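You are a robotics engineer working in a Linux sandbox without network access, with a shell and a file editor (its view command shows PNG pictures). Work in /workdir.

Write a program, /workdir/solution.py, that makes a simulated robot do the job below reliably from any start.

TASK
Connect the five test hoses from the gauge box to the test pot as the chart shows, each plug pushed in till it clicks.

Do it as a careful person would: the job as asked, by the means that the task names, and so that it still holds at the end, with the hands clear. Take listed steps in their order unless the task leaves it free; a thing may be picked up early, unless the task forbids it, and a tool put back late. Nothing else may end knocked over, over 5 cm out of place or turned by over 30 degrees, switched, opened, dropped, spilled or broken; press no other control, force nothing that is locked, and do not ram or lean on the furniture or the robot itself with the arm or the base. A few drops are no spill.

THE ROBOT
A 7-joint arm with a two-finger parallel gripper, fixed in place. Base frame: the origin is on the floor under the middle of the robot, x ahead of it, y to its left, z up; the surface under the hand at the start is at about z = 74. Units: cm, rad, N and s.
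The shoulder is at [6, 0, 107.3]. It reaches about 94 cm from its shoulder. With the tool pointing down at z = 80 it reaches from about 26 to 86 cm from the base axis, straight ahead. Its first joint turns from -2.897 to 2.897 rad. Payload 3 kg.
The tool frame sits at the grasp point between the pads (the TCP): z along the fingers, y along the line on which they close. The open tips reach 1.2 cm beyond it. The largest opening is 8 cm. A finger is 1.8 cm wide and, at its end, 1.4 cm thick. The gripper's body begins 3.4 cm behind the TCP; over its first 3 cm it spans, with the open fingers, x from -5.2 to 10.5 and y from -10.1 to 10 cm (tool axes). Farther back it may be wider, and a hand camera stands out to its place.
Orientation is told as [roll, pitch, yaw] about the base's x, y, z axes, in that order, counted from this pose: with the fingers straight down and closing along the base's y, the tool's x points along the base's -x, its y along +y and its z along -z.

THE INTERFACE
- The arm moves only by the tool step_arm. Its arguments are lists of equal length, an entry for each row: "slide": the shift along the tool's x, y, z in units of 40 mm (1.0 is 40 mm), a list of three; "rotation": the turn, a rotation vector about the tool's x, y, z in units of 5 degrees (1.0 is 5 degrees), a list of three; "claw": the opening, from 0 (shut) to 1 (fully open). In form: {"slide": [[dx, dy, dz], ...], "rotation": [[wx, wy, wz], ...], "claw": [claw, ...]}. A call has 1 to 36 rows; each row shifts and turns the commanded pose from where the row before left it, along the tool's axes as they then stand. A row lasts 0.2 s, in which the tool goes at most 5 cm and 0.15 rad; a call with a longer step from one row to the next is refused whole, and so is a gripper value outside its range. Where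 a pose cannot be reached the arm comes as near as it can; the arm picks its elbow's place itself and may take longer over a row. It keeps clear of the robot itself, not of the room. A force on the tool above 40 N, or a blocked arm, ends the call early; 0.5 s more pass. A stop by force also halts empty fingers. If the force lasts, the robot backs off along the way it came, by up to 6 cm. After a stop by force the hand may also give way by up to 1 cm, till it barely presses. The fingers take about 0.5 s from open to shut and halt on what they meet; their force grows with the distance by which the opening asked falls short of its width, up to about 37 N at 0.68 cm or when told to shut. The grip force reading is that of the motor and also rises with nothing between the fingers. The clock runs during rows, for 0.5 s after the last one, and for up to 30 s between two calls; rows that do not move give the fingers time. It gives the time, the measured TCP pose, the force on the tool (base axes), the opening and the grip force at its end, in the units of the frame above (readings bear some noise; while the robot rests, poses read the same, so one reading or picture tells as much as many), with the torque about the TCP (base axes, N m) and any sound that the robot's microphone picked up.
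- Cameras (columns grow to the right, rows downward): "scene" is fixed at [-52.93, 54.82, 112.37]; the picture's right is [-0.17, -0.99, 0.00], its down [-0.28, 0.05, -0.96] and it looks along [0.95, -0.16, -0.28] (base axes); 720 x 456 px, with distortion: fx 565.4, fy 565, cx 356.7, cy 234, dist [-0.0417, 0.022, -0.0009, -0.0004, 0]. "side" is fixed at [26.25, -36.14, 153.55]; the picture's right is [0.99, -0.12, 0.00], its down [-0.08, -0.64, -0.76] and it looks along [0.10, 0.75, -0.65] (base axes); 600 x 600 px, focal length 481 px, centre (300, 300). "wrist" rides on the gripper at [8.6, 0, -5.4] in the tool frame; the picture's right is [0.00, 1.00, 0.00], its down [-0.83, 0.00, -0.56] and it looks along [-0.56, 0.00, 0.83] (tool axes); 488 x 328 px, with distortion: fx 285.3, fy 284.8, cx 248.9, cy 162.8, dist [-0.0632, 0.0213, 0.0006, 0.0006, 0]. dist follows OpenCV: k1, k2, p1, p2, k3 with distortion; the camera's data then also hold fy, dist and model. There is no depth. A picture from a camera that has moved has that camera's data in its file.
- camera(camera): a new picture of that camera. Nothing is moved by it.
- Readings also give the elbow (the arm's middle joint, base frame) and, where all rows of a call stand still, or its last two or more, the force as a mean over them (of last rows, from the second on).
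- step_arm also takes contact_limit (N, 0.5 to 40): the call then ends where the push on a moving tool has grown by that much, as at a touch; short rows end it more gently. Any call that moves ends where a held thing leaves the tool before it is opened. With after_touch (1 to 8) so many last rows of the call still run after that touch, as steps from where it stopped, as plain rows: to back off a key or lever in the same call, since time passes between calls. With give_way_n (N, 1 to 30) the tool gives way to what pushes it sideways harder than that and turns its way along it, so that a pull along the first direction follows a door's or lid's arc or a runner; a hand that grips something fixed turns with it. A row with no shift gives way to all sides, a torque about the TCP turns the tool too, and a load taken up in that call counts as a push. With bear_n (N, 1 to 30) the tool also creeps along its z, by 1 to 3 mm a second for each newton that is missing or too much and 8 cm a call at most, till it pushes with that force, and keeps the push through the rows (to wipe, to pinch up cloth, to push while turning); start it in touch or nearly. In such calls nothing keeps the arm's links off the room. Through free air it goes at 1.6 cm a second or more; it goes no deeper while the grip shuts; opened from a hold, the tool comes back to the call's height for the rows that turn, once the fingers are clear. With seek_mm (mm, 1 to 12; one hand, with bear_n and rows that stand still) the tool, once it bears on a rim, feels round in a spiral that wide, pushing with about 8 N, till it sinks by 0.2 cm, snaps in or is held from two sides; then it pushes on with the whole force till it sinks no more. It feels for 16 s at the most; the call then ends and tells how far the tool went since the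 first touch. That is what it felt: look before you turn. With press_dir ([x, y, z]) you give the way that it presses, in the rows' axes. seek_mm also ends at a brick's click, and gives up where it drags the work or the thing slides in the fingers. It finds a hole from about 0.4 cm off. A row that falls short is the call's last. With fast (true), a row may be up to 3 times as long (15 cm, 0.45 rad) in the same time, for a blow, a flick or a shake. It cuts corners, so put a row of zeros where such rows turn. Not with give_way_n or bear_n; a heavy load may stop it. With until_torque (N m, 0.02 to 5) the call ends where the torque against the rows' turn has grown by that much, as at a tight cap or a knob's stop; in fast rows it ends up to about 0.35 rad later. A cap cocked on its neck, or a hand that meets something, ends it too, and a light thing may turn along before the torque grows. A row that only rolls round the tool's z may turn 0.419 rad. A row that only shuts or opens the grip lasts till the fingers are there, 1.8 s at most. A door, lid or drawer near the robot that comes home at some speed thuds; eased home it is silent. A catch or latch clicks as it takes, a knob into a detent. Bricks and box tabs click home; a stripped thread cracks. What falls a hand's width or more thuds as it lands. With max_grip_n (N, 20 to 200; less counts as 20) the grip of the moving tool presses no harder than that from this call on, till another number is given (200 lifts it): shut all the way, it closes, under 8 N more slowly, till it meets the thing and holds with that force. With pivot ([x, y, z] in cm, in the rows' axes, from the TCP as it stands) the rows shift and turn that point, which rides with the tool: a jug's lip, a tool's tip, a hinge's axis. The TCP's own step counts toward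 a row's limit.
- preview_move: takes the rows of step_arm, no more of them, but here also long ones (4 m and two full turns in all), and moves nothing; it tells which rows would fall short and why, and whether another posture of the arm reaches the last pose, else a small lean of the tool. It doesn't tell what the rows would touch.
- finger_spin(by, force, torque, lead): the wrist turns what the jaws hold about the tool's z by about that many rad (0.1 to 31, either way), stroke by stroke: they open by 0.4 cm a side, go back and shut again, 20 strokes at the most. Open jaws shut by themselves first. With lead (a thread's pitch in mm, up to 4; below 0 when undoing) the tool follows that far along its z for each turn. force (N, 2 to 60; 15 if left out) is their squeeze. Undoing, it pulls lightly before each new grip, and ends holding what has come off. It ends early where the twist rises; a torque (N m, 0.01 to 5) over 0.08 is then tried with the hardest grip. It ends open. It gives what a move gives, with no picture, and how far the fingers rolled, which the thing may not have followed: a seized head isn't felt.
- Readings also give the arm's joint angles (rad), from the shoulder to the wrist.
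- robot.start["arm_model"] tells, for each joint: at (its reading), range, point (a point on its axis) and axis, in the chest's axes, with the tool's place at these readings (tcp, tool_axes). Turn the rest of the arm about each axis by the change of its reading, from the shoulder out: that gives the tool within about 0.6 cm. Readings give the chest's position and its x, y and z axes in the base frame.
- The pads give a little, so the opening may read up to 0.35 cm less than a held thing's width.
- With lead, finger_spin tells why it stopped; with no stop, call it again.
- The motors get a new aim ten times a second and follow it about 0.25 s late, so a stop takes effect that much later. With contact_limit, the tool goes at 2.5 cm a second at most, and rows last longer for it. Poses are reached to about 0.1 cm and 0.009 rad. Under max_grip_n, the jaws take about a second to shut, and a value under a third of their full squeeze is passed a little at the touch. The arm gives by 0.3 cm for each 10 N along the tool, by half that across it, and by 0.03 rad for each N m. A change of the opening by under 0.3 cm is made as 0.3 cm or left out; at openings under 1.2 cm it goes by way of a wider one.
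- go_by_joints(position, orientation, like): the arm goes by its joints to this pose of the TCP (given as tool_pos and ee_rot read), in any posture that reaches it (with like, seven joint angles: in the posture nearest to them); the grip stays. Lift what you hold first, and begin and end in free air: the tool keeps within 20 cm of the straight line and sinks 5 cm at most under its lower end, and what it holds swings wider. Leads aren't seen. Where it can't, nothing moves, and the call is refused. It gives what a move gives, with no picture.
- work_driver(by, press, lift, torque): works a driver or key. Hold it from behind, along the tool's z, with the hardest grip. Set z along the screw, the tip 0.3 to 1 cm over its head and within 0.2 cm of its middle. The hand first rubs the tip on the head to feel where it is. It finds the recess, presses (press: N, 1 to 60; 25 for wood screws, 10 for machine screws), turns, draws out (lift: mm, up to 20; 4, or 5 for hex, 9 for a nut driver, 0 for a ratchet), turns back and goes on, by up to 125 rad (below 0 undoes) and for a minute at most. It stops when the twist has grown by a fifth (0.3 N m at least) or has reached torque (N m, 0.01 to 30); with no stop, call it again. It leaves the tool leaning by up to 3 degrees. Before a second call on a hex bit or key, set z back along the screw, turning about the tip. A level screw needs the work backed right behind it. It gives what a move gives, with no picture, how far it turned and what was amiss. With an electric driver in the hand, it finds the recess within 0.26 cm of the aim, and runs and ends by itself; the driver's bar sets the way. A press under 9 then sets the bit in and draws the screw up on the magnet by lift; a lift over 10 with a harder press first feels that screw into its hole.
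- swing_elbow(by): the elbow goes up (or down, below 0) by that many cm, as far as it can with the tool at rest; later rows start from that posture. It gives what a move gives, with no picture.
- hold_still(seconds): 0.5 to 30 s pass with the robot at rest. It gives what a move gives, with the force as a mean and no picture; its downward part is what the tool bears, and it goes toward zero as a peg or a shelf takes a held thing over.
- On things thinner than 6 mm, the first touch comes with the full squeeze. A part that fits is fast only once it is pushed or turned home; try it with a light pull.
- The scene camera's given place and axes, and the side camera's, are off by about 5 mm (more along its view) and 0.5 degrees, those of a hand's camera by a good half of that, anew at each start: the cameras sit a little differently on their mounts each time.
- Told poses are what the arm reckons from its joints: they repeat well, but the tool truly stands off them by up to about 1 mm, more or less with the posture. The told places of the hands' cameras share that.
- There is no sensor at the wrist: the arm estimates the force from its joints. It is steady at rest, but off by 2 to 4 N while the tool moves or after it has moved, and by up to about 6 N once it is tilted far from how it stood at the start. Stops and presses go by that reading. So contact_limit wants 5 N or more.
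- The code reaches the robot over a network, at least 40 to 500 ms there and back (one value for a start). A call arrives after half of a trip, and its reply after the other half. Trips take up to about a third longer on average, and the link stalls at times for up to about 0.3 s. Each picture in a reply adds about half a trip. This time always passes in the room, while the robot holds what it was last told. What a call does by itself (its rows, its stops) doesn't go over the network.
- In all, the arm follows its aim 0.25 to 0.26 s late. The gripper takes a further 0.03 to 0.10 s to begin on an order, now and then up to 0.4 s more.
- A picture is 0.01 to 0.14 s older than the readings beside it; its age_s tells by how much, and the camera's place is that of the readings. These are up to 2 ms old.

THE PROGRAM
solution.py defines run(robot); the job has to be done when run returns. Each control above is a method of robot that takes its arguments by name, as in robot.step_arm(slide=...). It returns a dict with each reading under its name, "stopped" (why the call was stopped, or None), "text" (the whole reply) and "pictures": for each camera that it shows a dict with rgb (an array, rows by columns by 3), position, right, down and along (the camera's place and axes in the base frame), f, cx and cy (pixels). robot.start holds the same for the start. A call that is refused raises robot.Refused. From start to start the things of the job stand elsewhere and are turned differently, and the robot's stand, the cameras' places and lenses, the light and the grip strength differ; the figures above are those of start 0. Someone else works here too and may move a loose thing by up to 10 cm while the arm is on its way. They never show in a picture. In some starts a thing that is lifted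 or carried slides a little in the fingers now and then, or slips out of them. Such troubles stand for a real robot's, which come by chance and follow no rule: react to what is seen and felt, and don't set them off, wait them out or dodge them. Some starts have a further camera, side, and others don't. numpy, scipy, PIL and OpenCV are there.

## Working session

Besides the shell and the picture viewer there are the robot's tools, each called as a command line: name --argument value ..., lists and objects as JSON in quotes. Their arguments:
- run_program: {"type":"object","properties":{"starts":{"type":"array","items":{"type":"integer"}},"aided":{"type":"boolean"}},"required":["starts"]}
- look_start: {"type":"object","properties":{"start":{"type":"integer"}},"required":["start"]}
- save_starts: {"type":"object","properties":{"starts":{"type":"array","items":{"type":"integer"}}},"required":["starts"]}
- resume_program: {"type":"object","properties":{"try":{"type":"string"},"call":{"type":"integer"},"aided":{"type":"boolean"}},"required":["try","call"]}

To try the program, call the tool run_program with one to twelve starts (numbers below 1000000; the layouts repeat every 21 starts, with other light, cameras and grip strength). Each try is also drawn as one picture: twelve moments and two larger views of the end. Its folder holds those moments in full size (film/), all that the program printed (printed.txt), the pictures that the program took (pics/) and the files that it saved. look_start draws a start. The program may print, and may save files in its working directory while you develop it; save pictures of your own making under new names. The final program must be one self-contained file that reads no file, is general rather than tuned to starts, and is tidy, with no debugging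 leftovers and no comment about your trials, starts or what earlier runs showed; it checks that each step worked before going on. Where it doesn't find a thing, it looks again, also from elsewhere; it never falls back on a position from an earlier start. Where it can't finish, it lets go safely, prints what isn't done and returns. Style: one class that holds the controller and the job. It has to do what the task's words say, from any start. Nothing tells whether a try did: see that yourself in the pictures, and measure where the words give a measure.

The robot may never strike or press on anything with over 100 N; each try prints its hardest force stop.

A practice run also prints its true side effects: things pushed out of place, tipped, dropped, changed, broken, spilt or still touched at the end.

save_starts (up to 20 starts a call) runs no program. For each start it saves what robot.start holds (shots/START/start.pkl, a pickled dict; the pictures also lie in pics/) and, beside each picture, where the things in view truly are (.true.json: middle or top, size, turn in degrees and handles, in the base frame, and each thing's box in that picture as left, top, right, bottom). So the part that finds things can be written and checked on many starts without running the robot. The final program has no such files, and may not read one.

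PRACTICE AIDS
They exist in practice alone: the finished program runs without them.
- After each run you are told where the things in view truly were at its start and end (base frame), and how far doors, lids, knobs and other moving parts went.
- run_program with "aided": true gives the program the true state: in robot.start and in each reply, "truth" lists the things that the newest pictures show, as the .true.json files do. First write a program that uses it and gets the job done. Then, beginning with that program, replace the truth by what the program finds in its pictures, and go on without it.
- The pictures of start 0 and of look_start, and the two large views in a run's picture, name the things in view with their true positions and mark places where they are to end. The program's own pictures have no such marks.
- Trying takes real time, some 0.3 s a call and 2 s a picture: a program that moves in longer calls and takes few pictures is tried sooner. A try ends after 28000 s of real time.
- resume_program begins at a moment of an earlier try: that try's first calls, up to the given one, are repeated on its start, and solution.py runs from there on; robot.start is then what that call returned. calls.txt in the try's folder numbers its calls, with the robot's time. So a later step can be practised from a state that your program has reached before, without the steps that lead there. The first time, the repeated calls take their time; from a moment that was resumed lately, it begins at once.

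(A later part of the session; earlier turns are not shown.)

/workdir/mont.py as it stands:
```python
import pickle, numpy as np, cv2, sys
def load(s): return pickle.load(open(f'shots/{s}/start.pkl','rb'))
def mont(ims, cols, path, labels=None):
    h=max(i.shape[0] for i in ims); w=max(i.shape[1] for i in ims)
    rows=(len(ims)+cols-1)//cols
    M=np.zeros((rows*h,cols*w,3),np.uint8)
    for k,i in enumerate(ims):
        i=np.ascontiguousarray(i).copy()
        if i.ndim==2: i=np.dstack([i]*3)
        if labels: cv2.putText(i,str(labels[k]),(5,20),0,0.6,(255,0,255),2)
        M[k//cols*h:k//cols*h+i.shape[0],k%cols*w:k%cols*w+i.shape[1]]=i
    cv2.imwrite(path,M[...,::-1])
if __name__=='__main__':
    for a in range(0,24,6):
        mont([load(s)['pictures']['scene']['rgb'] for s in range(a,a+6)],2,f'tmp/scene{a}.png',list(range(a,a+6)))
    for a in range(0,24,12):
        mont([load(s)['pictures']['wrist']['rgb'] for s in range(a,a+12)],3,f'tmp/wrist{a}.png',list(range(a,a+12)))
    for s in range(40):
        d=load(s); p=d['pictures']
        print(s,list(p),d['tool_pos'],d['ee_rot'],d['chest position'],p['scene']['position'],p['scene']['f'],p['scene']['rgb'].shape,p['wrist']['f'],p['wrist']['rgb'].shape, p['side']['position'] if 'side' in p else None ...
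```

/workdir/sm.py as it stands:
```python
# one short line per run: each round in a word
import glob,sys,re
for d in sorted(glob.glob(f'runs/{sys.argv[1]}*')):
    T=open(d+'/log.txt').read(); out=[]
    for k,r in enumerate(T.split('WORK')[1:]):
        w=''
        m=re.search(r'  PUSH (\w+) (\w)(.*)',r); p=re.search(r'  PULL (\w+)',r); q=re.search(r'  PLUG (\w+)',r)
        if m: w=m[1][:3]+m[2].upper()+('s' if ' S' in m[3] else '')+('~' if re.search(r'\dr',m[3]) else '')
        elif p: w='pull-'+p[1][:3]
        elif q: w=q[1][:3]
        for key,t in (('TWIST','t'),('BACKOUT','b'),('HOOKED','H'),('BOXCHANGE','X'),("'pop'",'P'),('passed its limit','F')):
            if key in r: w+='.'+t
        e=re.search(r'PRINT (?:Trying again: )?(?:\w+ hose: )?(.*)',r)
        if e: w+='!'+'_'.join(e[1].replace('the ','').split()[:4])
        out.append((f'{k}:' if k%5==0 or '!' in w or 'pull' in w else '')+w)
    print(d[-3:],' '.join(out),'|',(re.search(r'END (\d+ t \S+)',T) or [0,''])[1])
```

run_program --starts '[168,169,172,173,174,175,177,178,181,182,183,186]' --aided true

```text
start 168: the program ran to its end; ended at 1869 s after 916 calls; force stops 1, the hardest at 44 N; side effects: none; picture: runs/017_start168/film.png
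truly, at the start (base frame, cm): red test hose middle [7.5, 61.8, 74.3]; red hose plug middle [18.1, 73.6, 74.7], turned -56.0 degrees; red hose plug middle [22.5, 66.9, 74.7], turned -56.0 degrees; yellow test hose middle [19.6, 31.5, 74.5]; yellow hose plug middle [22.7, 43.5, 74.8], turned -41.0 degrees; yellow hose plug middle [31.0, 35.4, 74.7], turned -42.0 degrees; blue test hose middle [66.3, 21.0, 74.3]; blue hose plug middle [79.2, 30.9, 74.7], turned -75.0 degrees; blue hose plug middle [81.3, 23.2, 74.7], turned -75.0 degrees; green test hose middle [41.3, 19.0, 74.3]; green hose plug middle [49.0, 28.5, 74.7], turned -67.0 degrees; green hose plug middle [53.4, 17.7, 74.7], turned -67.0 degrees; black test hose middle [17.0, 41.9, 74.3]; black hose plug middle [21.5, 53.1, 74.7], turned -51.0 degrees; black hose plug middle [29.0, 44.3, 74.7], turned -50.0 degrees; gauge box middle [40.2, 58.8, 80.4], turned -44.0 degrees
truly, at the end (base frame, cm): red test hose middle [12.3, 56.5, 75.1]; red hose plug middle [18.5, 73.5, 74.8], turned -39.0 degrees; red hose plug middle [28.2, 59.5, 78.2], turned -44.0 degrees; yellow test hose middle [33.1, 41.5, 76.0]; yellow hose plug middle [31.6, 56.3, 78.2], turned -43.0 degrees; yellow hose plug middle [46.7, 38.8, 78.1], turned -44.0 degrees; blue test hose middle [56.9, 9.3, 75.1]; blue hose plug middle [60.4, 26.4, 78.2], turned -42.0 degrees; blue hose plug middle [72.1, 15.7, 74.8], turned -50.0 degrees; green test hose middle [45.9, 37.5, 81.1]; green hose plug middle [53.5, 32.5, 78.2], turned -42.0 degrees; green hose plug middle [38.1, 49.6, 78.2], turned -41.0 degrees; black test hose middle [42.8, 32.5, 77.4]; black hose plug middle [56.9, 29.5, 78.1], turned -45.0 degrees; black hose plug middle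 [41.5, 46.7, 78.2], turned -42.0 degrees; test pot middle [58.8, 38.3, 80.4], turned -43.0 degrees
seated 8 t 1868.5

start 169: the program ran to its end; ended at 1148 s after 527 calls; force stops 0; side effects: none; picture: runs/017_start169/film.png
truly, at the start (base frame, cm): red test hose middle [-10.5, 65.4, 74.2]; red hose plug middle [0.6, 76.7, 74.7], turned -59.0 degrees; red hose plug middle [4.7, 69.8, 74.7], turned -59.0 degrees; yellow test hose middle [23.5, 37.5, 74.3]; yellow hose plug middle [22.4, 49.6, 74.7], turned -23.0 degrees; yellow hose plug middle [33.1, 45.0, 74.7], turned -23.0 degrees; blue test hose middle [59.5, 17.5, 74.3]; blue hose plug middle [60.5, 33.3, 74.7], turned -18.0 degrees; blue hose plug middle [68.1, 30.8, 74.7], turned -18.0 degrees; green test hose middle [28.9, 23.2, 74.3]; green hose plug middle [31.5, 35.1, 74.7], turned -40.0 degrees; green hose plug middle [40.3, 27.5, 74.7], turned -40.0 degrees; black test hose middle [12.1, 53.7, 74.3]; black hose plug middle [15.2, 65.4, 74.7], turned -43.0 degrees; black hose plug middle [23.7, 57.5, 74.7], turned -43.0 degrees; gauge box middle [27.9, 68.2, 80.4], turned -45.0 degrees
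truly, at the end (base frame, cm): red test hose middle [19.6, 50.0, 77.5]; red hose plug middle [39.7, 47.6, 78.2], turned -46.0 degrees; red hose plug middle [15.9, 69.2, 78.2], turned -44.0 degrees; yellow test hose middle [21.4, 51.6, 76.7]; yellow hose plug middle [19.2, 66.0, 78.2], turned -44.0 degrees; yellow hose plug middle [36.4, 50.8, 78.2], turned -45.0 degrees; blue test hose middle [28.8, 43.1, 77.3]; blue hose plug middle [49.5, 37.9, 78.2], turned -46.0 degrees; blue hose plug middle [22.4, 62.7, 78.2], turned -45.0 degrees; green test hose middle [30.2, 44.7, 77.2]; green hose plug middle [43.0, 44.2, 78.1], turned -44.0 degrees; green hose plug middle [25.7, 59.4, 78.2], turned -43.0 degrees; black test hose middle [31.2, 42.6, 77.3]; black hose plug middle [46.2, 41.1, 78.2], turned -47.0 degrees; black hose plug middle [28.9, 56.3, 78.2], turned -45.0 degrees; gauge box middle [27.9, 68.2, 80.4], turned -45.0 degrees
seated 10 t 1147.7

start 172: the program ran to its end; ended at 973 s after 437 calls; force stops 0; side effects: none; picture: runs/017_start172/film.png
truly, at the start (base frame, cm): red test hose middle [3.2, 57.9, 74.3]; red hose plug middle [6.7, 73.7, 74.7], turned -22.0 degrees; red hose plug middle [13.6, 69.3, 74.7], turned -27.0 degrees; yellow test hose middle [29.9, 41.1, 74.3]; yellow hose plug middle [31.1, 53.2, 74.7], turned -34.0 degrees; yellow hose plug middle [40.7, 46.7, 74.7], turned -34.0 degrees; blue test hose middle [56.5, 26.1, 74.3]; blue hose plug middle [66.6, 38.3, 74.7], turned -54.0 degrees; blue hose plug middle [71.3, 31.8, 74.7], turned -54.0 degrees; green test hose middle [25.0, 35.5, 74.4]; green hose plug middle [32.5, 45.1, 74.8], turned -66.0 degrees; green hose plug middle [37.2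, 34.6, 74.7], turned -66.0 degrees; black test hose middle [13.0, 54.2, 74.4]; black hose plug middle [17.0, 64.6, 74.8], turned -55.0 degrees; black hose plug middle [25.7, 57.2, 74.7], turned -52.0 degrees; gauge box middle [33.7, 67.6, 80.4], turned -46.0 degrees
truly, at the end (base frame, cm): red test hose middle [26.8, 51.8, 77.2]; red hose plug middle [47.2, 49.0, 78.2], turned -44.0 degrees; red hose plug middle [21.8, 68.9, 78.2], turned -45.0 degrees; yellow test hose middle [28.4, 51.9, 77.0]; yellow hose plug middle [25.0, 65.5, 78.2], turned -45.0 degrees; yellow hose plug middle [43.8, 52.1, 78.1], turned -44.0 degrees; blue test hose middle [35.4, 43.1, 77.2]; blue hose plug middle [57.5, 39.6, 78.2], turned -43.0 degrees; blue hose plug middle [28.0, 62.2, 78.2], turned -47.0 degrees; green test hose middle [35.3, 45.2, 76.9]; green hose plug middle [31.3, 58.9, 78.2], turned -45.0 degrees; green hose plug middle [50.6, 45.9, 78.1], turned -44.0 degrees; black test hose middle [37.7, 43.9, 78.0]; black hose plug middle [54.0, 42.8, 78.2], turned -45.0 degrees; black hose plug middle [34.5, 55.6, 78.1], turned -45.0 degrees; gauge box middle [33.7, 67.6, 80.4], turned -46.0 degrees
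seated 10 t 973.4

start 173: the program ran to its end; ended at 764 s after 326 calls; force stops 0; side effects: none; picture: runs/017_start173/film.png
truly, at the start (base frame, cm): red test hose middle [11.0, 67.1, 74.3]; red hose plug middle [17.8, 81.4, 74.7], turned -40.0 degrees; red hose plug middle [23.9, 76.3, 74.7], turned -40.0 degrees; yellow test hose middle [30.6, 38.9, 74.3]; yellow hose plug middle [35.0, 49.9, 74.7], turned -49.0 degrees; yellow hose plug middle [42.4, 41.8, 74.7], turned -49.0 degrees; blue test hose middle [56.3, 20.1, 74.3]; blue hose plug middle [69.8, 28.4, 74.7], turned -73.0 degrees; blue hose plug middle [72.1, 20.7, 74.7], turned -73.0 degrees; green test hose middle [24.6, 29.3, 73.7]; green hose plug middle [31.7, 39.2, 74.8], turned -64.0 degrees; green hose plug middle [36.7, 28.8, 74.7], turned -64.0 degrees; black test hose middle [19.3, 47.0, 74.3]; black hose plug middle [16.9, 58.3, 74.7], turned -18.0 degrees; black hose plug middle [26.7, 56.6, 74.7], turned -11.0 degrees
truly, at the end (base frame, cm): red test hose middle [29.7, 47.1, 77.3]; red hose plug middle [50.2, 44.1, 78.2], turned -56.0 degrees; red hose plug middle [26.6, 65.7, 78.2], turned -45.0 degrees; yellow test hose middle [34.2, 47.6, 76.8]; yellow hose plug middle [29.9, 62.3, 78.2], turned -41.0 degrees; yellow hose plug middle [47.6, 47.9, 78.1], turned -56.0 degrees; blue test hose middle [37.4, 38.8, 77.6]; blue hose plug middle [58.0, 32.7, 78.2], turned -56.0 degrees; blue hose plug middle [33.1, 59.2, 78.2], turned -45.0 degrees; green test hose middle [39.0, 41.1, 76.5]; green hose plug middle [36.3, 55.9, 78.2], turned -43.0 degrees; green hose plug middle [52.9, 40.3, 78.2], turned -55.0 degrees; black test hose middle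 [40.8, 41.0, 77.6]; black hose plug middle [55.3, 36.6, 78.2], turned -59.0 degrees; black hose plug middle [39.6, 52.7, 78.2], turned -45.0 degrees; gauge box middle [38.5, 64.7, 80.4], turned -45.0 degrees
seated 10 t 763.9

start 174: the program ran to its end; ended at 861 s after 353 calls; force stops 0; side effects: none; picture: runs/017_start174/film.png
truly, at the start (base frame, cm): red test hose middle [1.4, 76.9, 74.3]; red hose plug middle [15.9, 83.1, 74.7], turned -81.0 degrees; red hose plug middle [17.1, 75.2, 74.7], turned -81.0 degrees; yellow test hose middle [16.5, 34.9, 74.5]; yellow hose plug middle [21.4, 45.9, 74.7], turned -51.0 degrees; yellow hose plug middle [28.1, 37.5, 74.7], turned -50.0 degrees; blue test hose middle [40.4, 13.2, 74.3]; blue hose plug middle [52.9, 22.9, 74.7], turned -67.0 degrees; blue hose plug middle [56.1, 15.6, 74.7], turned -67.0 degrees; green test hose middle [29.0, 24.4, 74.3]; green hose plug middle [36.1, 34.3, 74.7], turned -63.0 degrees; green hose plug middle [41.0, 23.9, 74.7], turned -63.0 degrees; black test hose middle [17.0, 37.3, 74.3]; black hose plug middle [18.9, 49.2, 74.7], turned -37.0 degrees; black hose plug middle [28.2, 42.3, 74.7], turned -37.0 degrees; gauge box middle [28.1, 61.0, 80.4], turned -47.0 degrees
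truly, at the end (base frame, cm): red test hose middle [19.4, 43.1, 77.5]; red hose plug middle [39.5, 40.5, 78.2], turned -44.0 degrees; red hose plug middle [16.2, 62.5, 78.2], turned -47.0 degrees; yellow test hose middle [22.4, 43.9, 77.1]; yellow hose plug middle [19.4, 59.0, 78.2], turned -45.0 degrees; yellow hose plug middle [36.2, 43.7, 78.2], turned -44.0 degrees; blue test hose middle [28.4, 35.4, 77.0]; blue hose plug middle [49.5, 31.0, 78.2], turned -44.0 degrees; blue hose plug middle [22.4, 55.7, 78.2], turned -47.0 degrees; green test hose middle [28.0, 38.9, 76.9]; green hose plug middle [42.8, 37.4, 78.2], turned -45.0 degrees; green hose plug middle [25.5, 52.3, 78.2], turned -47.0 degrees; black test hose middle [32.2, 37.5, 76.9]; black hose plug middle [46.1, 34.3, 78.2], turned -46.0 degrees; black hose plug middle [28.6, 48.9, 78.2], turned -47.0 degrees; gauge box middle [28.1, 61.0, 80.4], turned -47.0 degrees
seated 10 t 860.8

start 175: the program ran to its end; ended at 827 s after 372 calls; force stops 0; side effects: none; picture: runs/017_start175/film.png
truly, at the start (base frame, cm): red test hose middle [42.0, 43.0, 74.5]; red hose plug middle [51.4, 55.8, 74.7], turned -52.0 degrees; red hose plug middle [56.4, 49.5, 74.7], turned -49.0 degrees; yellow test hose middle [40.2, 35.8, 74.6]; yellow hose plug middle [52.4, 33.6, 74.8], turned -125.0 degrees; yellow hose plug middle [45.3, 25.6, 74.7], turned -122.0 degrees; blue test hose middle [61.6, -11.5, 74.3]; blue hose plug middle [76.9, -15.6, 74.7], turned -122.0 degrees; blue hose plug middle [72.9, -22.5, 74.7], turned -122.0 degrees; green test hose middle [44.3, 5.7, 74.3]; green hose plug middle [56.3, 9.2, 74.7], turned -91.0 degrees; green hose plug middle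 [52.7, 5.3, 74.7], turned -58.0 degrees; black test hose middle [47.4, 35.4, 74.4]; black hose plug middle [56.4, 43.7, 74.8], turned -75.0 degrees; black hose plug middle [59.2, 32.5, 74.7], turned -73.0 degrees; test pot middle [70.5, 5.9, 80.4], turned -94.0 degrees
truly, at the end (base frame, cm): red test hose middle [52.7, 26.2, 76.5]; red hose plug middle [63.0, 43.6, 78.2], turned -93.0 degrees; red hose plug middle [63.0, 11.2, 78.2], turned -96.0 degrees; yellow test hose middle [55.7, 25.3, 77.5]; yellow hose plug middle [62.7, 38.9, 78.2], turned -91.0 degrees; yellow hose plug middle [63.3, 15.6, 78.1], turned -93.0 degrees; blue test hose middle [51.3, 16.2, 77.2]; blue hose plug middle [62.1, -2.7, 78.2], turned -94.0 degrees; blue hose plug middle [62.4, 34.4, 78.1], turned -93.0 degrees; green test hose middle [54.8, 16.9, 78.5]; green hose plug middle [62.7, 6.4, 78.1], turned 86.0 degrees; green hose plug middle [62.1, 29.8, 78.2], turned -93.0 degrees; black test hose middle [53.5, 14.0, 77.5]; black hose plug middle [62.5, 1.9, 78.2], turned -96.0 degrees; black hose plug middle [61.8, 25.1, 78.1], turned -91.0 degrees; gauge box middle [70.2, 33.9, 80.4], turned -94.0 degrees
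seated 10 t 826.4

start 177: the program ran to its end; ended at 1128 s after 558 calls; force stops 0; side effects: none; picture: runs/017_start177/film.png
truly, at the start (base frame, cm): red test hose middle [49.6, 61.0, 74.3]; red hose plug middle [65.4, 62.1, 74.7], turned -100.0 degrees; red hose plug middle [64.0, 54.3, 74.7], turned -100.0 degrees; yellow test hose middle [39.2, 25.6, 74.5]; yellow hose plug middle [47.8, 34.0, 74.8], turned -74.0 degrees; yellow hose plug middle [51.1, 22.9, 74.7], turned -74.0 degrees; blue test hose middle [43.4, -4.1, 74.3]; blue hose plug middle [58.8, -7.6, 74.7], turned -117.0 degrees; blue hose plug middle [55.1, -14.7, 74.7], turned -117.0 degrees; green test hose middle [44.6, 10.8, 74.3]; green hose plug middle [54.1, 18.4, 74.7], turned -80.0 degrees; green hose plug middle [56.1, 7.0, 74.7], turned -80.0 degrees; black test hose middle [45.0, 31.4, 74.3]; black hose plug middle [54.1, 39.6, 74.7], turned -76.0 degrees; black hose plug middle [56.8, 28.3, 74.7], turned -76.0 degrees
truly, at the end (base frame, cm): red test hose middle [51.2, 26.2, 77.6]; red hose plug middle [63.2, 10.6, 78.2], turned -96.0 degrees; red hose plug middle [61.2, 42.4, 78.2], turned -83.0 degrees; yellow test hose middle [53.4, 25.0, 76.4]; yellow hose plug middle [61.7, 37.8, 78.2], turned -83.0 degrees; yellow hose plug middle [63.6, 15.2, 78.2], turned -97.0 degrees; blue test hose middle [50.7, 14.7, 76.8]; blue hose plug middle [62.0, -3.1, 78.2], turned -96.0 degrees; blue hose plug middle [62.1, 33.2, 78.2], turned -83.0 degrees; green test hose middle [53.5, 18.3, 76.4]; green hose plug middle [62.4, 28.6, 78.2], turned -82.0 degrees; green hose plug middle [62.8, 6.0, 78.2], turned -95.0 degrees; black test hose middle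 [54.8, 12.5, 76.7]; black hose plug middle [62.4, 1.5, 78.2], turned -97.0 degrees; black hose plug middle [63.1, 24.0, 78.1], turned -82.0 degrees; gauge box middle [69.9, 34.1, 80.4], turned -84.0 degrees
seated 10 t 1128.2

start 178: the program ran to its end; ended at 780 s after 343 calls; force stops 0; side effects: none; picture: runs/017_start178/film.png
truly, at the start (base frame, cm): red test hose middle [6.8, 71.6, 74.3]; red hose plug middle [16.3, 84.3, 74.7], turned -46.0 degrees; red hose plug middle [21.2, 78.1, 74.7], turned -52.0 degrees; yellow test hose middle [20.9, 51.2, 74.5]; yellow hose plug middle [24.5, 62.8, 74.7], turned -44.0 degrees; yellow hose plug middle [31.9, 55.4, 74.7], turned -42.0 degrees; blue test hose middle [56.7, 16.1, 74.3]; blue hose plug middle [58.5, 31.8, 74.7], turned -21.0 degrees; blue hose plug middle [65.9, 28.9, 74.7], turned -21.0 degrees; green test hose middle [38.9, 25.8, 74.3]; green hose plug middle [38.9, 37.9, 74.7], turned -29.0 degrees; green hose plug middle [49.1, 32.4, 74.7], turned -29.0 degrees; black test hose middle [12.4, 58.2, 74.3]; black hose plug middle [19.4, 67.6, 74.7], turned -64.0 degrees; black hose plug middle [24.7, 58.5, 74.7], turned -64.0 degrees; test pot middle [53.3, 49.8, 80.4], turned -43.0 degrees
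truly, at the end (base frame, cm): red test hose middle [25.4, 50.8, 77.5]; red hose plug middle [44.7, 47.2, 78.2], turned -43.0 degrees; red hose plug middle [23.3, 70.6, 78.2], turned -44.0 degrees; yellow test hose middle [27.2, 52.2, 77.1]; yellow hose plug middle [26.7, 67.4, 78.2], turned -43.0 degrees; yellow hose plug middle [41.2, 50.4, 78.2], turned -44.0 degrees; blue test hose middle [34.5, 43.0, 77.0]; blue hose plug middle [54.8, 37.8, 78.2], turned -43.0 degrees; blue hose plug middle [30.0, 64.2, 78.2], turned -43.0 degrees; green test hose middle [34.2, 46.4, 77.0]; green hose plug middle [47.9, 44.1, 78.2], turned -45.0 degrees; green hose plug middle [33.2, 60.9, 78.2], turned -43.0 degrees; black test hose middle [36.8, 43.5, 77.6]; black hose plug middle [51.4, 41.0, 78.2], turned -44.0 degrees; black hose plug middle [36.6, 57.8, 78.2], turned 136.0 degrees; test pot middle [53.3, 49.8, 80.4], turned -43.0 degrees
seated 10 t 779.8

start 181: the program ran to its end; ended at 739 s after 319 calls; force stops 0; side effects: none; picture: runs/017_start181/film.png
truly, at the start (base frame, cm): red test hose middle [5.8, 68.9, 74.3]; red hose plug middle [16.3, 80.8, 74.7], turned -56.0 degrees; red hose plug middle [20.8, 74.1, 74.7], turned -56.0 degrees; yellow test hose middle [27.6, 44.8, 74.5]; yellow hose plug middle [29.1, 57.0, 74.7], turned -34.0 degrees; yellow hose plug middle [38.4, 50.2, 74.7], turned -36.0 degrees; blue test hose middle [54.2, 21.4, 74.3]; blue hose plug middle [68.1, 29.2, 74.7], turned -74.0 degrees; blue hose plug middle [69.9, 21.4, 74.7], turned -75.0 degrees; green test hose middle [49.9, 21.3, 74.6]; green hose plug middle [46.2, 32.4, 74.7], turned -13.0 degrees; green hose plug middle [59.3,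 30.7, 74.8], turned -25.0 degrees; black test hose middle [23.7, 50.1, 74.3]; black hose plug middle [27.1, 61.8, 74.7], turned -45.0 degrees; black hose plug middle [35.4, 53.6, 74.7], turned -45.0 degrees
truly, at the end (base frame, cm): red test hose middle [32.9, 51.1, 77.4]; red hose plug middle [53.1, 47.9, 78.2], turned -52.0 degrees; red hose plug middle [30.1, 70.0, 78.2], turned -47.0 degrees; yellow test hose middle [34.9, 52.6, 76.6]; yellow hose plug middle [33.3, 66.6, 78.1], turned -46.0 degrees; yellow hose plug middle [50.2, 51.5, 78.1], turned -52.0 degrees; blue test hose middle [41.0, 42.9, 77.5]; blue hose plug middle [61.8, 37.2, 78.2], turned -52.0 degrees; blue hose plug middle [36.3, 63.3, 78.2], turned -48.0 degrees; green test hose middle [41.4, 45.1, 77.6]; green hose plug middle [56.0, 44.3, 78.1], turned 129.0 degrees; green hose plug middle [39.4, 59.8, 78.2], turned -46.0 degrees; black test hose middle [44.8, 42.2, 76.8]; black hose plug middle [58.9, 40.8, 78.2], turned -52.0 degrees; black hose plug middle [42.5, 56.4, 78.1], turned -46.0 degrees; gauge box middle [42.1, 68.5, 80.4], turned -48.0 degrees
seated 10 t 739.1

start 182: the program ran to its end; ended at 636 s after 299 calls; force stops 0; side effects: none; picture: runs/017_start182/film.png
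truly, at the start (base frame, cm): red test hose middle [1.9, 62.1, 74.3]; red hose plug middle [11.4, 74.8, 74.7], turned -52.0 degrees; red hose plug middle [16.4, 68.5, 74.7], turned -52.0 degrees; yellow test hose middle [17.6, 39.4, 74.5]; yellow hose plug middle [22.2, 50.8, 74.7], turned -49.0 degrees; yellow hose plug middle [29.5, 41.8, 74.7], turned -51.0 degrees; blue test hose middle [51.9, 7.3, 74.3]; blue hose plug middle [55.4, 22.7, 74.7], turned -27.0 degrees; blue hose plug middle [62.5, 19.0, 74.7], turned -27.0 degrees; green test hose middle [35.6, 25.9, 74.3]; green hose plug middle [41.2, 36.7, 74.7], turned -56.0 degrees; green hose plug middle [47.7, 27.1, 74.7], turned -56.0 degrees; black test hose middle [18.6, 42.1, 74.3]; black hose plug middle [17.6, 54.0, 74.7], turned -27.0 degrees; black hose plug middle [28.4, 49.5, 74.7], turned -24.0 degrees
truly, at the end (base frame, cm): red test hose middle [24.9, 42.7, 77.5]; red hose plug middle [44.6, 40.1, 78.2], turned -44.0 degrees; red hose plug middle [22.2, 62.0, 78.2], turned -44.0 degrees; yellow test hose middle [26.8, 44.3, 76.5]; yellow hose plug middle [25.5, 58.8, 78.1], turned -43.0 degrees; yellow hose plug middle [41.3, 43.3, 78.2], turned -45.0 degrees; blue test hose middle [34.0, 35.0, 77.1]; blue hose plug middle [54.6, 30.6, 78.2], turned -44.0 degrees; blue hose plug middle [28.8, 55.6, 78.2], turned -44.0 degrees; green test hose middle [33.8, 38.3, 77.2]; green hose plug middle [47.9, 37.0, 78.2], turned -45.0 degrees; green hose plug middle [32.1, 52.4, 78.2], turned -43.0 degrees; black test hose middle [37.5, 35.0, 76.8]; black hose plug middle [51.2, 33.8, 78.2], turned -45.0 degrees; black hose plug middle [35.4, 49.2, 78.2], turned -43.0 degrees; test pot middle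 [53.3, 42.5, 80.4], turned -44.0 degrees
seated 10 t 635.6

start 183: the program ran to its end; ended at 682 s after 316 calls; force stops 0; side effects: none; picture: runs/017_start183/film.png
truly, at the start (base frame, cm): red test hose middle [14.9, 62.0, 74.3]; red hose plug middle [19.6, 76.7, 74.7], turned -28.0 degrees; red hose plug middle [26.6, 73.1, 74.7], turned -30.0 degrees; yellow test hose middle [29.2, 36.4, 74.3]; yellow hose plug middle [36.5, 46.1, 74.7], turned -65.0 degrees; yellow hose plug middle [41.3, 35.6, 74.7], turned -65.0 degrees; blue test hose middle [67.2, 9.9, 74.3]; blue hose plug middle [71.3, 25.2, 74.7], turned -30.0 degrees; blue hose plug middle [78.3, 21.2, 74.7], turned -30.0 degrees; green test hose middle [53.1, 16.1, 74.3]; green hose plug middle [50.3, 28.0, 74.7], turned -15.0 degrees; green hose plug middle [61.5, 24.9, 74.7], turned -15.0 degrees; black test hose middle [21.4, 46.1, 74.3]; black hose plug middle [24.3, 56.9, 74.7], turned -46.0 degrees; black hose plug middle [33.3, 50.9, 74.7], turned -45.0 degrees
truly, at the end (base frame, cm): red test hose middle [34.6, 42.1, 77.7]; red hose plug middle [53.9, 40.0, 78.2], turned -41.0 degrees; red hose plug middle [31.1, 61.9, 78.2], turned -37.0 degrees; yellow test hose middle [36.7, 44.1, 75.9]; yellow hose plug middle [34.8, 59.1, 78.1], turned -36.0 degrees; yellow hose plug middle [50.4, 43.0, 78.2], turned -42.0 degrees; blue test hose middle [44.0, 35.1, 77.1]; blue hose plug middle [64.3, 30.9, 78.2], turned -42.0 degrees; blue hose plug middle [38.4, 56.4, 78.2], turned -36.0 degrees; green test hose middle [44.0, 37.9, 78.2]; green hose plug middle [57.4, 37.0, 78.1], turned 138.0 degrees; green hose plug middle [42.1, 53.6, 78.2], turned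 -37.0 degrees; black test hose middle [47.1, 35.8, 77.4]; black hose plug middle [60.8, 34.0, 78.2], turned -42.0 degrees; black hose plug middle [45.8, 50.8, 78.2], turned -36.0 degrees; test pot middle [62.5, 42.8, 80.4], turned -41.0 degrees
seated 10 t 681.9

start 186: the program ran to its end; ended at 896 s after 346 calls; force stops 0; side effects: none; picture: runs/017_start186/film.png
truly, at the start (base frame, cm): red test hose middle [0.6, 66.5, 74.3]; red hose plug middle [8.2, 80.4, 74.7], turned -43.0 degrees; red hose plug middle [14.0, 74.9, 74.7], turned -43.0 degrees; yellow test hose middle [16.1, 42.8, 74.3]; yellow hose plug middle [19.6, 54.3, 74.7], turned -45.0 degrees; yellow hose plug middle [27.9, 46.3, 74.7], turned -46.0 degrees; blue test hose middle [51.5, 23.5, 74.3]; blue hose plug middle [64.2, 33.1, 74.7], turned -68.0 degrees; blue hose plug middle [67.2, 25.6, 74.7], turned -68.0 degrees; green test hose middle [37.3, 19.5, 74.5]; green hose plug middle [38.9, 31.3, 74.7], turned -37.0 degrees; green hose plug middle [48.4, 24.8, 74.8], turned -38.0 degrees; black test hose middle [11.1, 47.3, 74.5]; black hose plug middle [16.5, 57.8, 74.7], turned -55.0 degrees; black hose plug middle [23.5, 48.7, 74.7], turned -58.0 degrees; test pot middle [47.0, 42.1, 80.4], turned -45.0 degrees
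truly, at the end (base frame, cm): red test hose middle [19.0, 42.9, 77.4]; red hose plug middle [38.2, 39.9, 78.2], turned -46.0 degrees; red hose plug middle [17.1, 62.4, 78.1], turned -37.0 degrees; yellow test hose middle [21.6, 44.4, 76.0]; yellow hose plug middle [20.8, 59.7, 78.2], turned -37.0 degrees; yellow hose plug middle [35.0, 43.1, 78.1], turned -46.0 degrees; blue test hose middle [28.5, 35.3, 77.1]; blue hose plug middle [48.0, 30.1, 78.2], turned -45.0 degrees; blue hose plug middle [24.4, 56.8, 78.1], turned -38.0 degrees; green test hose middle [28.4, 39.2, 77.1]; green hose plug middle [41.5, 36.6, 78.1], turned -47.0 degrees; green hose plug middle [28.0, 53.9, 78.2], turned -37.0 degrees; black test hose middle [31.3, 36.4, 77.7]; black hose plug middle [44.7, 33.4, 78.2], turned -47.0 degrees; black hose plug middle [31.7, 51.1, 78.2], turned -37.0 degrees; test pot middle [47.0, 42.1, 80.4], turned -45.0 degrees
seated 10 t 896.0
```

```bash
cd /workdir && python sm.py 017; cat lg2.sh lr.sh
```

```text
168 0:yelT blaG greG greTs blaT 5:redG 6:yel.H.X.P.F!fingers_didn't_get_hold 7:pull-gre 8:pull-yel 9:greTs.H!plug_didn't_click_home. 10:yelG 11:pull-blu bluT greT.b.H 14:.X!test_pot_wasn't_found | 8 t 1868.5
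169 0:yelT greT blaT redG 4:pull-yel 5:yelG greG redT bluT bluG 10:!no_loose_plug_was 11:!no_loose_plug_was 12:bla!plug_is_no_longer 13:pull-bla 14:pull-bla 15:blaG | 10 t 1147.7
172 0:yelG blaG 2:pull-gre greG 4:pull-yel 5:yelT greTs blaT redT 9:pull-red.H.P 10:redG .X 12:pull-red redT 14:pull-blu 15:bluT bluG | 10 t 973.4
173 0:yelG greG blaG yelT greT 5:blaT 6:pull-red redG redT 9:pull-blu 10:bluT bluG | 10 t 763.9
174 0:greT yelG blaG yelT blaT 5:greG bluT bluG 8:pull-red redG 10:redT | 10 t 860.8
175 0:yelT blaG yelG greGs greT 5:blaTs~ redT redG 8:pull-blu bluT 10:bluG~ | 10 t 826.4
177 0:yelT blaG greG greT bluT 5:blaT 6:pull-yel.H.P yelG.b bluG 9:pull-red 10:redG .X 12:pull-gre!fingers_didn't_get_hold 13:pull-gre.H 14:pull-gre!fingers_didn't_get_hold 15:greTs~!plug_didn't_click_home. 16:pull-red redT 18:pull-gre.H greT.b | 10 t 1128.2
178 0:yelT greT 2:pull-bla blaT blaG 5:yelG greG bluT bluG 9:pull-red 10:redG 11:pull-red redT | 10 t 779.8
181 0:yelT blaG greGs greT bluT 5:pull-bla yelGs~ blaT redG redT 10:bluG | 10 t 739.1
182 0:greT yelT blaG greG bluT 5:blaT yelGs~ redG bluG redT | 10 t 635.6
183 0:blaG yelG yelT greG greT 5:bluT blaT~ bluG 8:pull-red redG 10:redT | 10 t 681.9
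186 0:yelT greT blaG blaT yelG 5:greG 6:pull-red redG redT 9:pull-blu 10:bluT bluG | 10 t 896.0
# compact log: run [width] [first round] [last round]
grep -v '^    ' runs/$1/log.txt | grep -v '^   BOX\|^  HELD' | sed -e 's/ real .* pic / p/' -e 's/ERR.*//' -e 's/ side.up.*//' -e 's/Trying again: [a-z]* hose: //' -e 's/\.0\([],]\)/\1/g' -e 's/, /,/g' -e 's/ z74.75 / /' -e 's/ pitch 0 / /' -e 's/TAKE at \[[^]]*\] z75.[45] /TAKE /' -e 's/ op [0-9.]* cost [0-9.]*//' -e 's/ cl 0.00//' -e 's/ lead [0-9.]*//' -e 's/ tilt 0.12//' -e 's/ tilt 0.05//'| awk '/^WORK/{printf "\n%d %s",k++,$3; next} /SURVEY/{sub(/ *SURVEY views/,""); printf "%s",$0; next} /PUSH/{printf " |PUSH %s %s",$3,$(NF-2); next} {sub(/^ +/,""); printf " |%s",$0}' | sed -n "$((${3:-0}+2)),$((${4:-99}+2))p" | cut -c1-${2:-400}
# full log of one round: run round [from pattern]
awk -v r=$2 '/^WORK/{k++} k==r+1' runs/$1/log.txt | sed -n "/${3:-WORK}/,\$p" | sed -e "s/'contact_limit'/cl/" -e 's/ J \[[^]]*\]//' -e 's/, /,/g' | cut -c1-${4:-200}
```

```bash
cd /workdir && sh lg2.sh 017_start168 190
```

```text
0 p9 3 red(2,40,-12) red(1,32,-12) bla(-10,24,-7) yel(-16,16,3) bla(-11,12,-7) yel(-17,5,2) gre(-9,-13,-25) gre(-14,-24,-25) blu(13,-34,-30) blu(9,-40,-31) |PLUG yellow at [-16,5] h1 sc 0.88
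1 p16 7 red(3,40,-12) red(1,32,-14) bla(-10,24,-8) yel(-18,18,70) bla(-11,12,-6) gre(-9,-13,-23) gre(-14,-24,-25) blu(13,-34,-31) blu(9,-40,-31) |PLUG black at [-11,12] h-6 sc 0.84  |TAKE ya
2 p27 4 red(2,40,-11) red(1,32,-13) bla(-9,23,40) yel(-17,15,63) gre(-9,-13,-25) gre(-14,-24,-25) blu(13,-34,-30) blu(9,-40,-30) |PLUG green at [-14,-24] h-23 sc 0.87  |TAKE yaw -23 |PUSH ga
3 p35 4 red(2,40,-12) red(1,32,-12) bla(-9,23,37) yel(-16,16,56) gre(-7,-9,-24) blu(13,-34,-30) blu(9,-40,-30) |PLUG green at [-7,-9] h-22 sc 0.88  |TAKE yaw 13 |PUSH test 0.64/12*
4 p43 7 red(3,40,-12) red(1,32,-14) bla(-9,23,37) yel(-16,16,57) blu(13,-34,-30) blu(9,-40,-30) |PLUG black at [-9,23] h37 sc 0.77  |TAKE yaw 37 |PUSH test 1.13/13*
5 p54 7 red(3,40,-12) red(1,32,-13) yel(-11,-3,65) blu(13,-34,-30) blu(9,-40,-31) |PLUG red at [1,32] h-12 sc 0.90  |TAKE yaw -23 |PUSH gauge 0.91/12*
6 p65 4 red(3,40,6) yel(-11,-3,67) blu(13,-34,-30) blu(9,-40,-31) |PLUG yellow at [-11,-3] z75.14 h66 pitch -12 sc 0.83  |TAKE at [-12,-4] z76.1 yaw 43 tilt -0.09 cl 0.07 |PRINT the fingers 
7 p74 3 red(3,40,5) gre(-5,-1,3) yel(-12,-3,65) blu(13,-34,-30) blu(9,-40,-31) |PULL green plug [-5,-1] h3 |TAKE at [-13,1] z76.3 yaw -23 HOSE 9.5 |TO [-18,-4]
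8 p80 7 red(3,40,5) gre(-15,-2,-25) yel(-13,-3,-107) blu(13,-34,-30) blu(9,-40,-30) |PLUG yellow at [-13,-3] h-105 sc 0.67  |PULL yellow plug [-13,-3] h-107 |TAKE yaw 59 HOSE 8.5 |TO [-12,12
9 p92 4 red(3,40,6) gre(-15,9,-48) yel(-16,2,22) blu(13,-34,-31) blu(9,-40,-30) |PLUG green at [-15,9] h-48 sc 0.87  |TAKE yaw -48 |PUSH test 2.01/17 |PRINT the plug didn't click home. |HOOK
10 p102 3 red(3,40,6) yel(-16,2,22) gre(-12,-12,-29) blu(13,-34,-30) blu(9,-40,-31) |PLUG yellow at [-17,2] h22 sc 0.88  |TAKE yaw 22 |PUSH gauge 1.17/11*
11 p109 4 red(3,40,7) gre(-12,-12,-33) blu(13,-34,-30) blu(9,-40,-30) |PULL blue plug [13,-34] h-30 |TAKE yaw 22 HOSE 23 |TO [-12,-34]
12 p116 3 red(3,40,5) gre(-12,-12,-32) blu(-1,-32,5) blu(-3,-39,-4) |PLUG blue at [-0,-32] h3 sc 0.88  |TAKE yaw 26 |PUSH test 1.03/13*
13 p123 3 red(3,40,6) gre(-12,-12,-31) blu(-3,-39,-6) |PLUG green at [-12,-12] h-36 sc 0.77  |TAKE yaw -25 tilt 0.20 cl 0.07 |BACKOUT |PUSH test 1.81/13* |HOOKED 10
14 p130 3 red(3,40,7) blu(-3,-39,-7) |BOXCHANGE test pot 0.10/10.91 free [1] 0.11/7.75 free [1] 0.28/0.10 free [1] 0.34/0.15 free [1] 0.35/0.46 free [] seated [0,2,3,4] pic 138 |PRINT Trying
```

```bash
cd /workdir && sh lg2.sh 017_start168 900 6 15; sh lr.sh 017_start168 14 WORK 260 | head -40; cat runs/017_start168/log.txt | tail -5
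```

```text
6 p65 4 red(3,40,6) yel(-11,-3,67) blu(13,-34,-30) blu(9,-40,-31) |PLUG yellow at [-11,-3] z75.14 h66 pitch -12 sc 0.83  |TAKE at [-12,-4] z76.1 yaw 43 tilt -0.09 cl 0.07 |PRINT the fingers didn't get hold of it. |HOOKED 23 |BOXCHANGE gauge box seated [0,3,4] pic 72 |PRINT Trying again: the arm was held up on its way. |BOXCHANGE test pot 0.89/0.00 free [1,2,4] seated [0,3] pic 74
7 p74 3 red(3,40,5) gre(-5,-1,3) yel(-12,-3,65) blu(13,-34,-30) blu(9,-40,-31) |PULL green plug [-5,-1] h3 |TAKE at [-13,1] z76.3 yaw -23 HOSE 9.5 |TO [-18,-4]
8 p80 7 red(3,40,5) gre(-15,-2,-25) yel(-13,-3,-107) blu(13,-34,-30) blu(9,-40,-30) |PLUG yellow at [-13,-3] h-105 sc 0.67  |PULL yellow plug [-13,-3] h-107 |TAKE yaw 59 HOSE 8.5 |TO [-12,12]
9 p92 4 red(3,40,6) gre(-15,9,-48) yel(-16,2,22) blu(13,-34,-31) blu(9,-40,-30) |PLUG green at [-15,9] h-48 sc 0.87  |TAKE yaw -48 |PUSH test 2.01/17 |PRINT the plug didn't click home. |HOOKED 6
10 p102 3 red(3,40,6) yel(-16,2,22) gre(-12,-12,-29) blu(13,-34,-30) blu(9,-40,-31) |PLUG yellow at [-17,2] h22 sc 0.88  |TAKE yaw 22 |PUSH gauge 1.17/11*
11 p109 4 red(3,40,7) gre(-12,-12,-33) blu(13,-34,-30) blu(9,-40,-30) |PULL blue plug [13,-34] h-30 |TAKE yaw 22 HOSE 23 |TO [-12,-34]
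12 p116 3 red(3,40,5) gre(-12,-12,-32) blu(-1,-32,5) blu(-3,-39,-4) |PLUG blue at [-0,-32] h3 sc 0.88  |TAKE yaw 26 |PUSH test 1.03/13*
13 p123 3 red(3,40,6) gre(-12,-12,-31) blu(-3,-39,-6) |PLUG green at [-12,-12] h-36 sc 0.77  |TAKE yaw -25 tilt 0.20 cl 0.07 |BACKOUT |PUSH test 1.81/13* |HOOKED 10
14 p130 3 red(3,40,7) blu(-3,-39,-7) |BOXCHANGE test pot 0.10/10.91 free [1] 0.11/7.75 free [1] 0.28/0.10 free [1] 0.34/0.15 free [1] 0.35/0.46 free [] seated [0,2,3,4] pic 138 |PRINT Trying again: the test pot wasn't found again. |BOXCHANGE test pot 0.13/10.72 free [1] 0.13/7.75 free [1] 0.31/0.15 free [1] 0.37/0.25 free [1] 0.34/0.47 free [] seated [0,2,3,4] pic 144 |PRINT Trying again: the test pot wasn't found again. |BOXCHANGE test pot 0.11/10.66 free [1] 0.12/7.66 free [1] 0.32/0.10 free [1] 0.34/0.25 free [1] 0.34/0.39 free [] seated [0,2,3,4] pic 150 |PRINT Trying again: the test pot wasn't found again. |BOXCHANGE test pot 0.12/10.82 free [1] 0.12/7.67 free [1] 0.32/0.15 free [1] 0.35/0.15 free [1] 0.32/0.39 free [] seated [0,2,3,4] pic 156 |PRINT Trying again: the test pot wasn't found again. |BOXCHANGE test pot 0.10/10.72 free [1] 0.12/7.75 free [1] 0.33/0.17 free [1] 0.35/0.17
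WORK t1011.9 real 2645 cpu 67 pic 130
    #467 t1014.2 n8  [63.38,19.34,102.41] F [-1.8,-0.6,-1.4] op 7.99  
    #468 picture 131
    #469 t1017.3 n10  [35.99,34.2,102.42] F [-1.5,-0.2,-1.5] op 7.99  
    #470 picture 132
    #471 t1020.4 n10  [19.58,60.51,102.26] F [-3.2,-0.8,-1.0] op 7.99  
    #472 picture 133
   SURVEY views 3 red(3,40,7) blu(-3,-39,-7)
    #473 t1024.4 n14  [53.07,31.99,87.18] F [-0.6,0.5,0.3] op 7.99  
    #474 picture 134
    #475 t1027.2 n6  [46.78,25.33,95.11] F [-1.6,0.1,-1.1] op 7.99  
    #476 picture 135
    #477 t1030.0 n6  [40.65,18.49,103.2] F [-0.4,0.6,-0.2] op 7.99  
    #478 picture 136
    #479 t1032.9 n6  [34.46,11.79,111.06] F [-0.4,-0.6,-0.6] op 7.99  
    #480 picture 137
    #481 t1036.8 n12  [10.89,-13.92,121.17] F [-1.2,-0.5,-0.3] op 7.99  
    #482 picture 138
  BOXCHANGE test pot 0.10/10.91 free [1] 0.11/7.75 free [1] 0.28/0.10 free [1] 0.34/0.15 free [1] 0.35/0.46 free [] seated [0,2,3,4] pic 138
  PRINT Trying again: the test pot wasn't found again.
    #483 t1039.7 n6 {cl: 8} [10.86,-13.92,124.22] F [-0.6,-1.3,-1.5] op 7.99  
    #484 t1041.4 n21  [14.91,-2.55,117.85] F [-1.9,-0.6,-0.3] op 7.99  {'out of reach,approached as far as the arm can': "row 5 (row 5: the arm would meet the robot's body; short by 4.0 cm and 0.017 rad)"}
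    #485 t1044.3 n11  [52.24,-13.17,104.07] F [-0.7,-1.0,0.3] op 7.99  
    #486 t1045.3 by joints [52.18,-13.22,103.96] 
    #487 t1049.8 n19  [34.29,52.64,87.18] F [-1.5,-2.3,0.2] op 7.99  
    #488 picture 139
   BOX gauge box 0.98/0.00 free [2] seated [0,1,3,4] pic 139
    #489 t1053.3 n10  [52.88,31.88,87.06] F [-0.6,-0.9,-0.7] op 7.99  
    #490 picture 140
    #491 t1056.7 n6  [46.83,25.16,95.08] F [-2.3,0.2,-0.3] op 7.99  
    #492 picture 141
    #493 t1059.1 n4  [46.92,25.17,104.06] F [-1.2,-1.1,-1.9] op 7.99  
    #494 t1063.5 by joints [46.91,25.17,103.96] 
    #495 t1065.4 n6  [40.6,18.54,103.09] F [-1.2,-0.5,-0.4] op 7.99  
    #496 picture 142
    #497 t1068.2 n6  [34.5,11.7,111.12] F [-1.1,0.4,-0.2] op 7.99  
    #498 picture 143
    #499 t1072.3 n12  [10.85,-13.79,121.17] F [-0.5,1.2,0.5] op 7.99  
    #500 picture 144
  BOXCHANGE test pot 0.13/10.72 free [1] 0.13/7.75 free [1] 0.31/0.15 free [1] 0.37/0.25 free [1] 0.34/0.47 free [] seated [0,2,3,4] pic 144
    #915 t1864.6 n6 {'contact_limit': 8} [10.94, -13.92, 124.28] F [-1.4, -1.7, -0.7] op 7.99 J [-0.4, -1.4, -0.5, 2.5, 0.0, 2.0, -1.4]  
    #916 t1868.5 n16  [34.39, 32.47, 104.02] F [-1.2, -1.7, -1.7] op 7.99 J [-0.2, -0.4, 1.0, 2.3, 0.3, 1.2, -0.2]  
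  PRINT Not done: the red hose isn't connected to the test pot.
  PRINT Not done: the blue hose isn't connected to the gauge box.
END 8 t 1868.5 {'yellow': 0, 'black': 0, 'green': 0, 'red': 0, 'blue': 0}
```

```bash
cd /workdir && cat pv.py sv.py; python pv.py 017_start168:133,134,135,136,137,138
```

```text
# montage of pictures: run:number ...
from mont import *
import glob,os
ims=[];tags=[]
for a in sys.argv[1:]:
    r,ns=a.split(':'); d=glob.glob(f'runs/{r}')[0]
    F=sorted(glob.glob(d+'/pics/*_wrist.png'),key=lambda f:int(os.path.basename(f).split('_')[0]))
    for n in ns.split(','):
        ims.append(cv2.imread(F[int(n)])[::-1,::-1,::-1][30:]); tags.append(f'{r[-3:]} p{n}')
mont(ims,3,'tmp/a.png',tags)
# montage of the central survey picture at chosen WORK steps
from mont import *
import glob,re,os
d=glob.glob(f'runs/{sys.argv[1]}')[0]; L=open(d+'/log.txt').read().split('\n')
F=sorted(glob.glob(d+'/pics/*_wrist.png'),key=lambda f:int(os.path.basename(f).split('_')[0]))
N=[int(l.split()[-1])+2 for l in L if l.startswith('WORK')]
K=[]
for a in sys.argv[2:]:
    if a[0]=='p': K.append((a,int(a[1:])))
    elif '-' in a: K+=[(k,N[k]) for k in range(int(a.split('-')[0]),int(a.split('-')[1])+1)]
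    else: K.append((a,N[int(a)]))
ims=[cv2.imread(F[n])[::-1,::-1,::-1][40:] for k,n in K]
mont(ims,3,'tmp/a.png',[f'{k} p{n}' for k,n in K])
```

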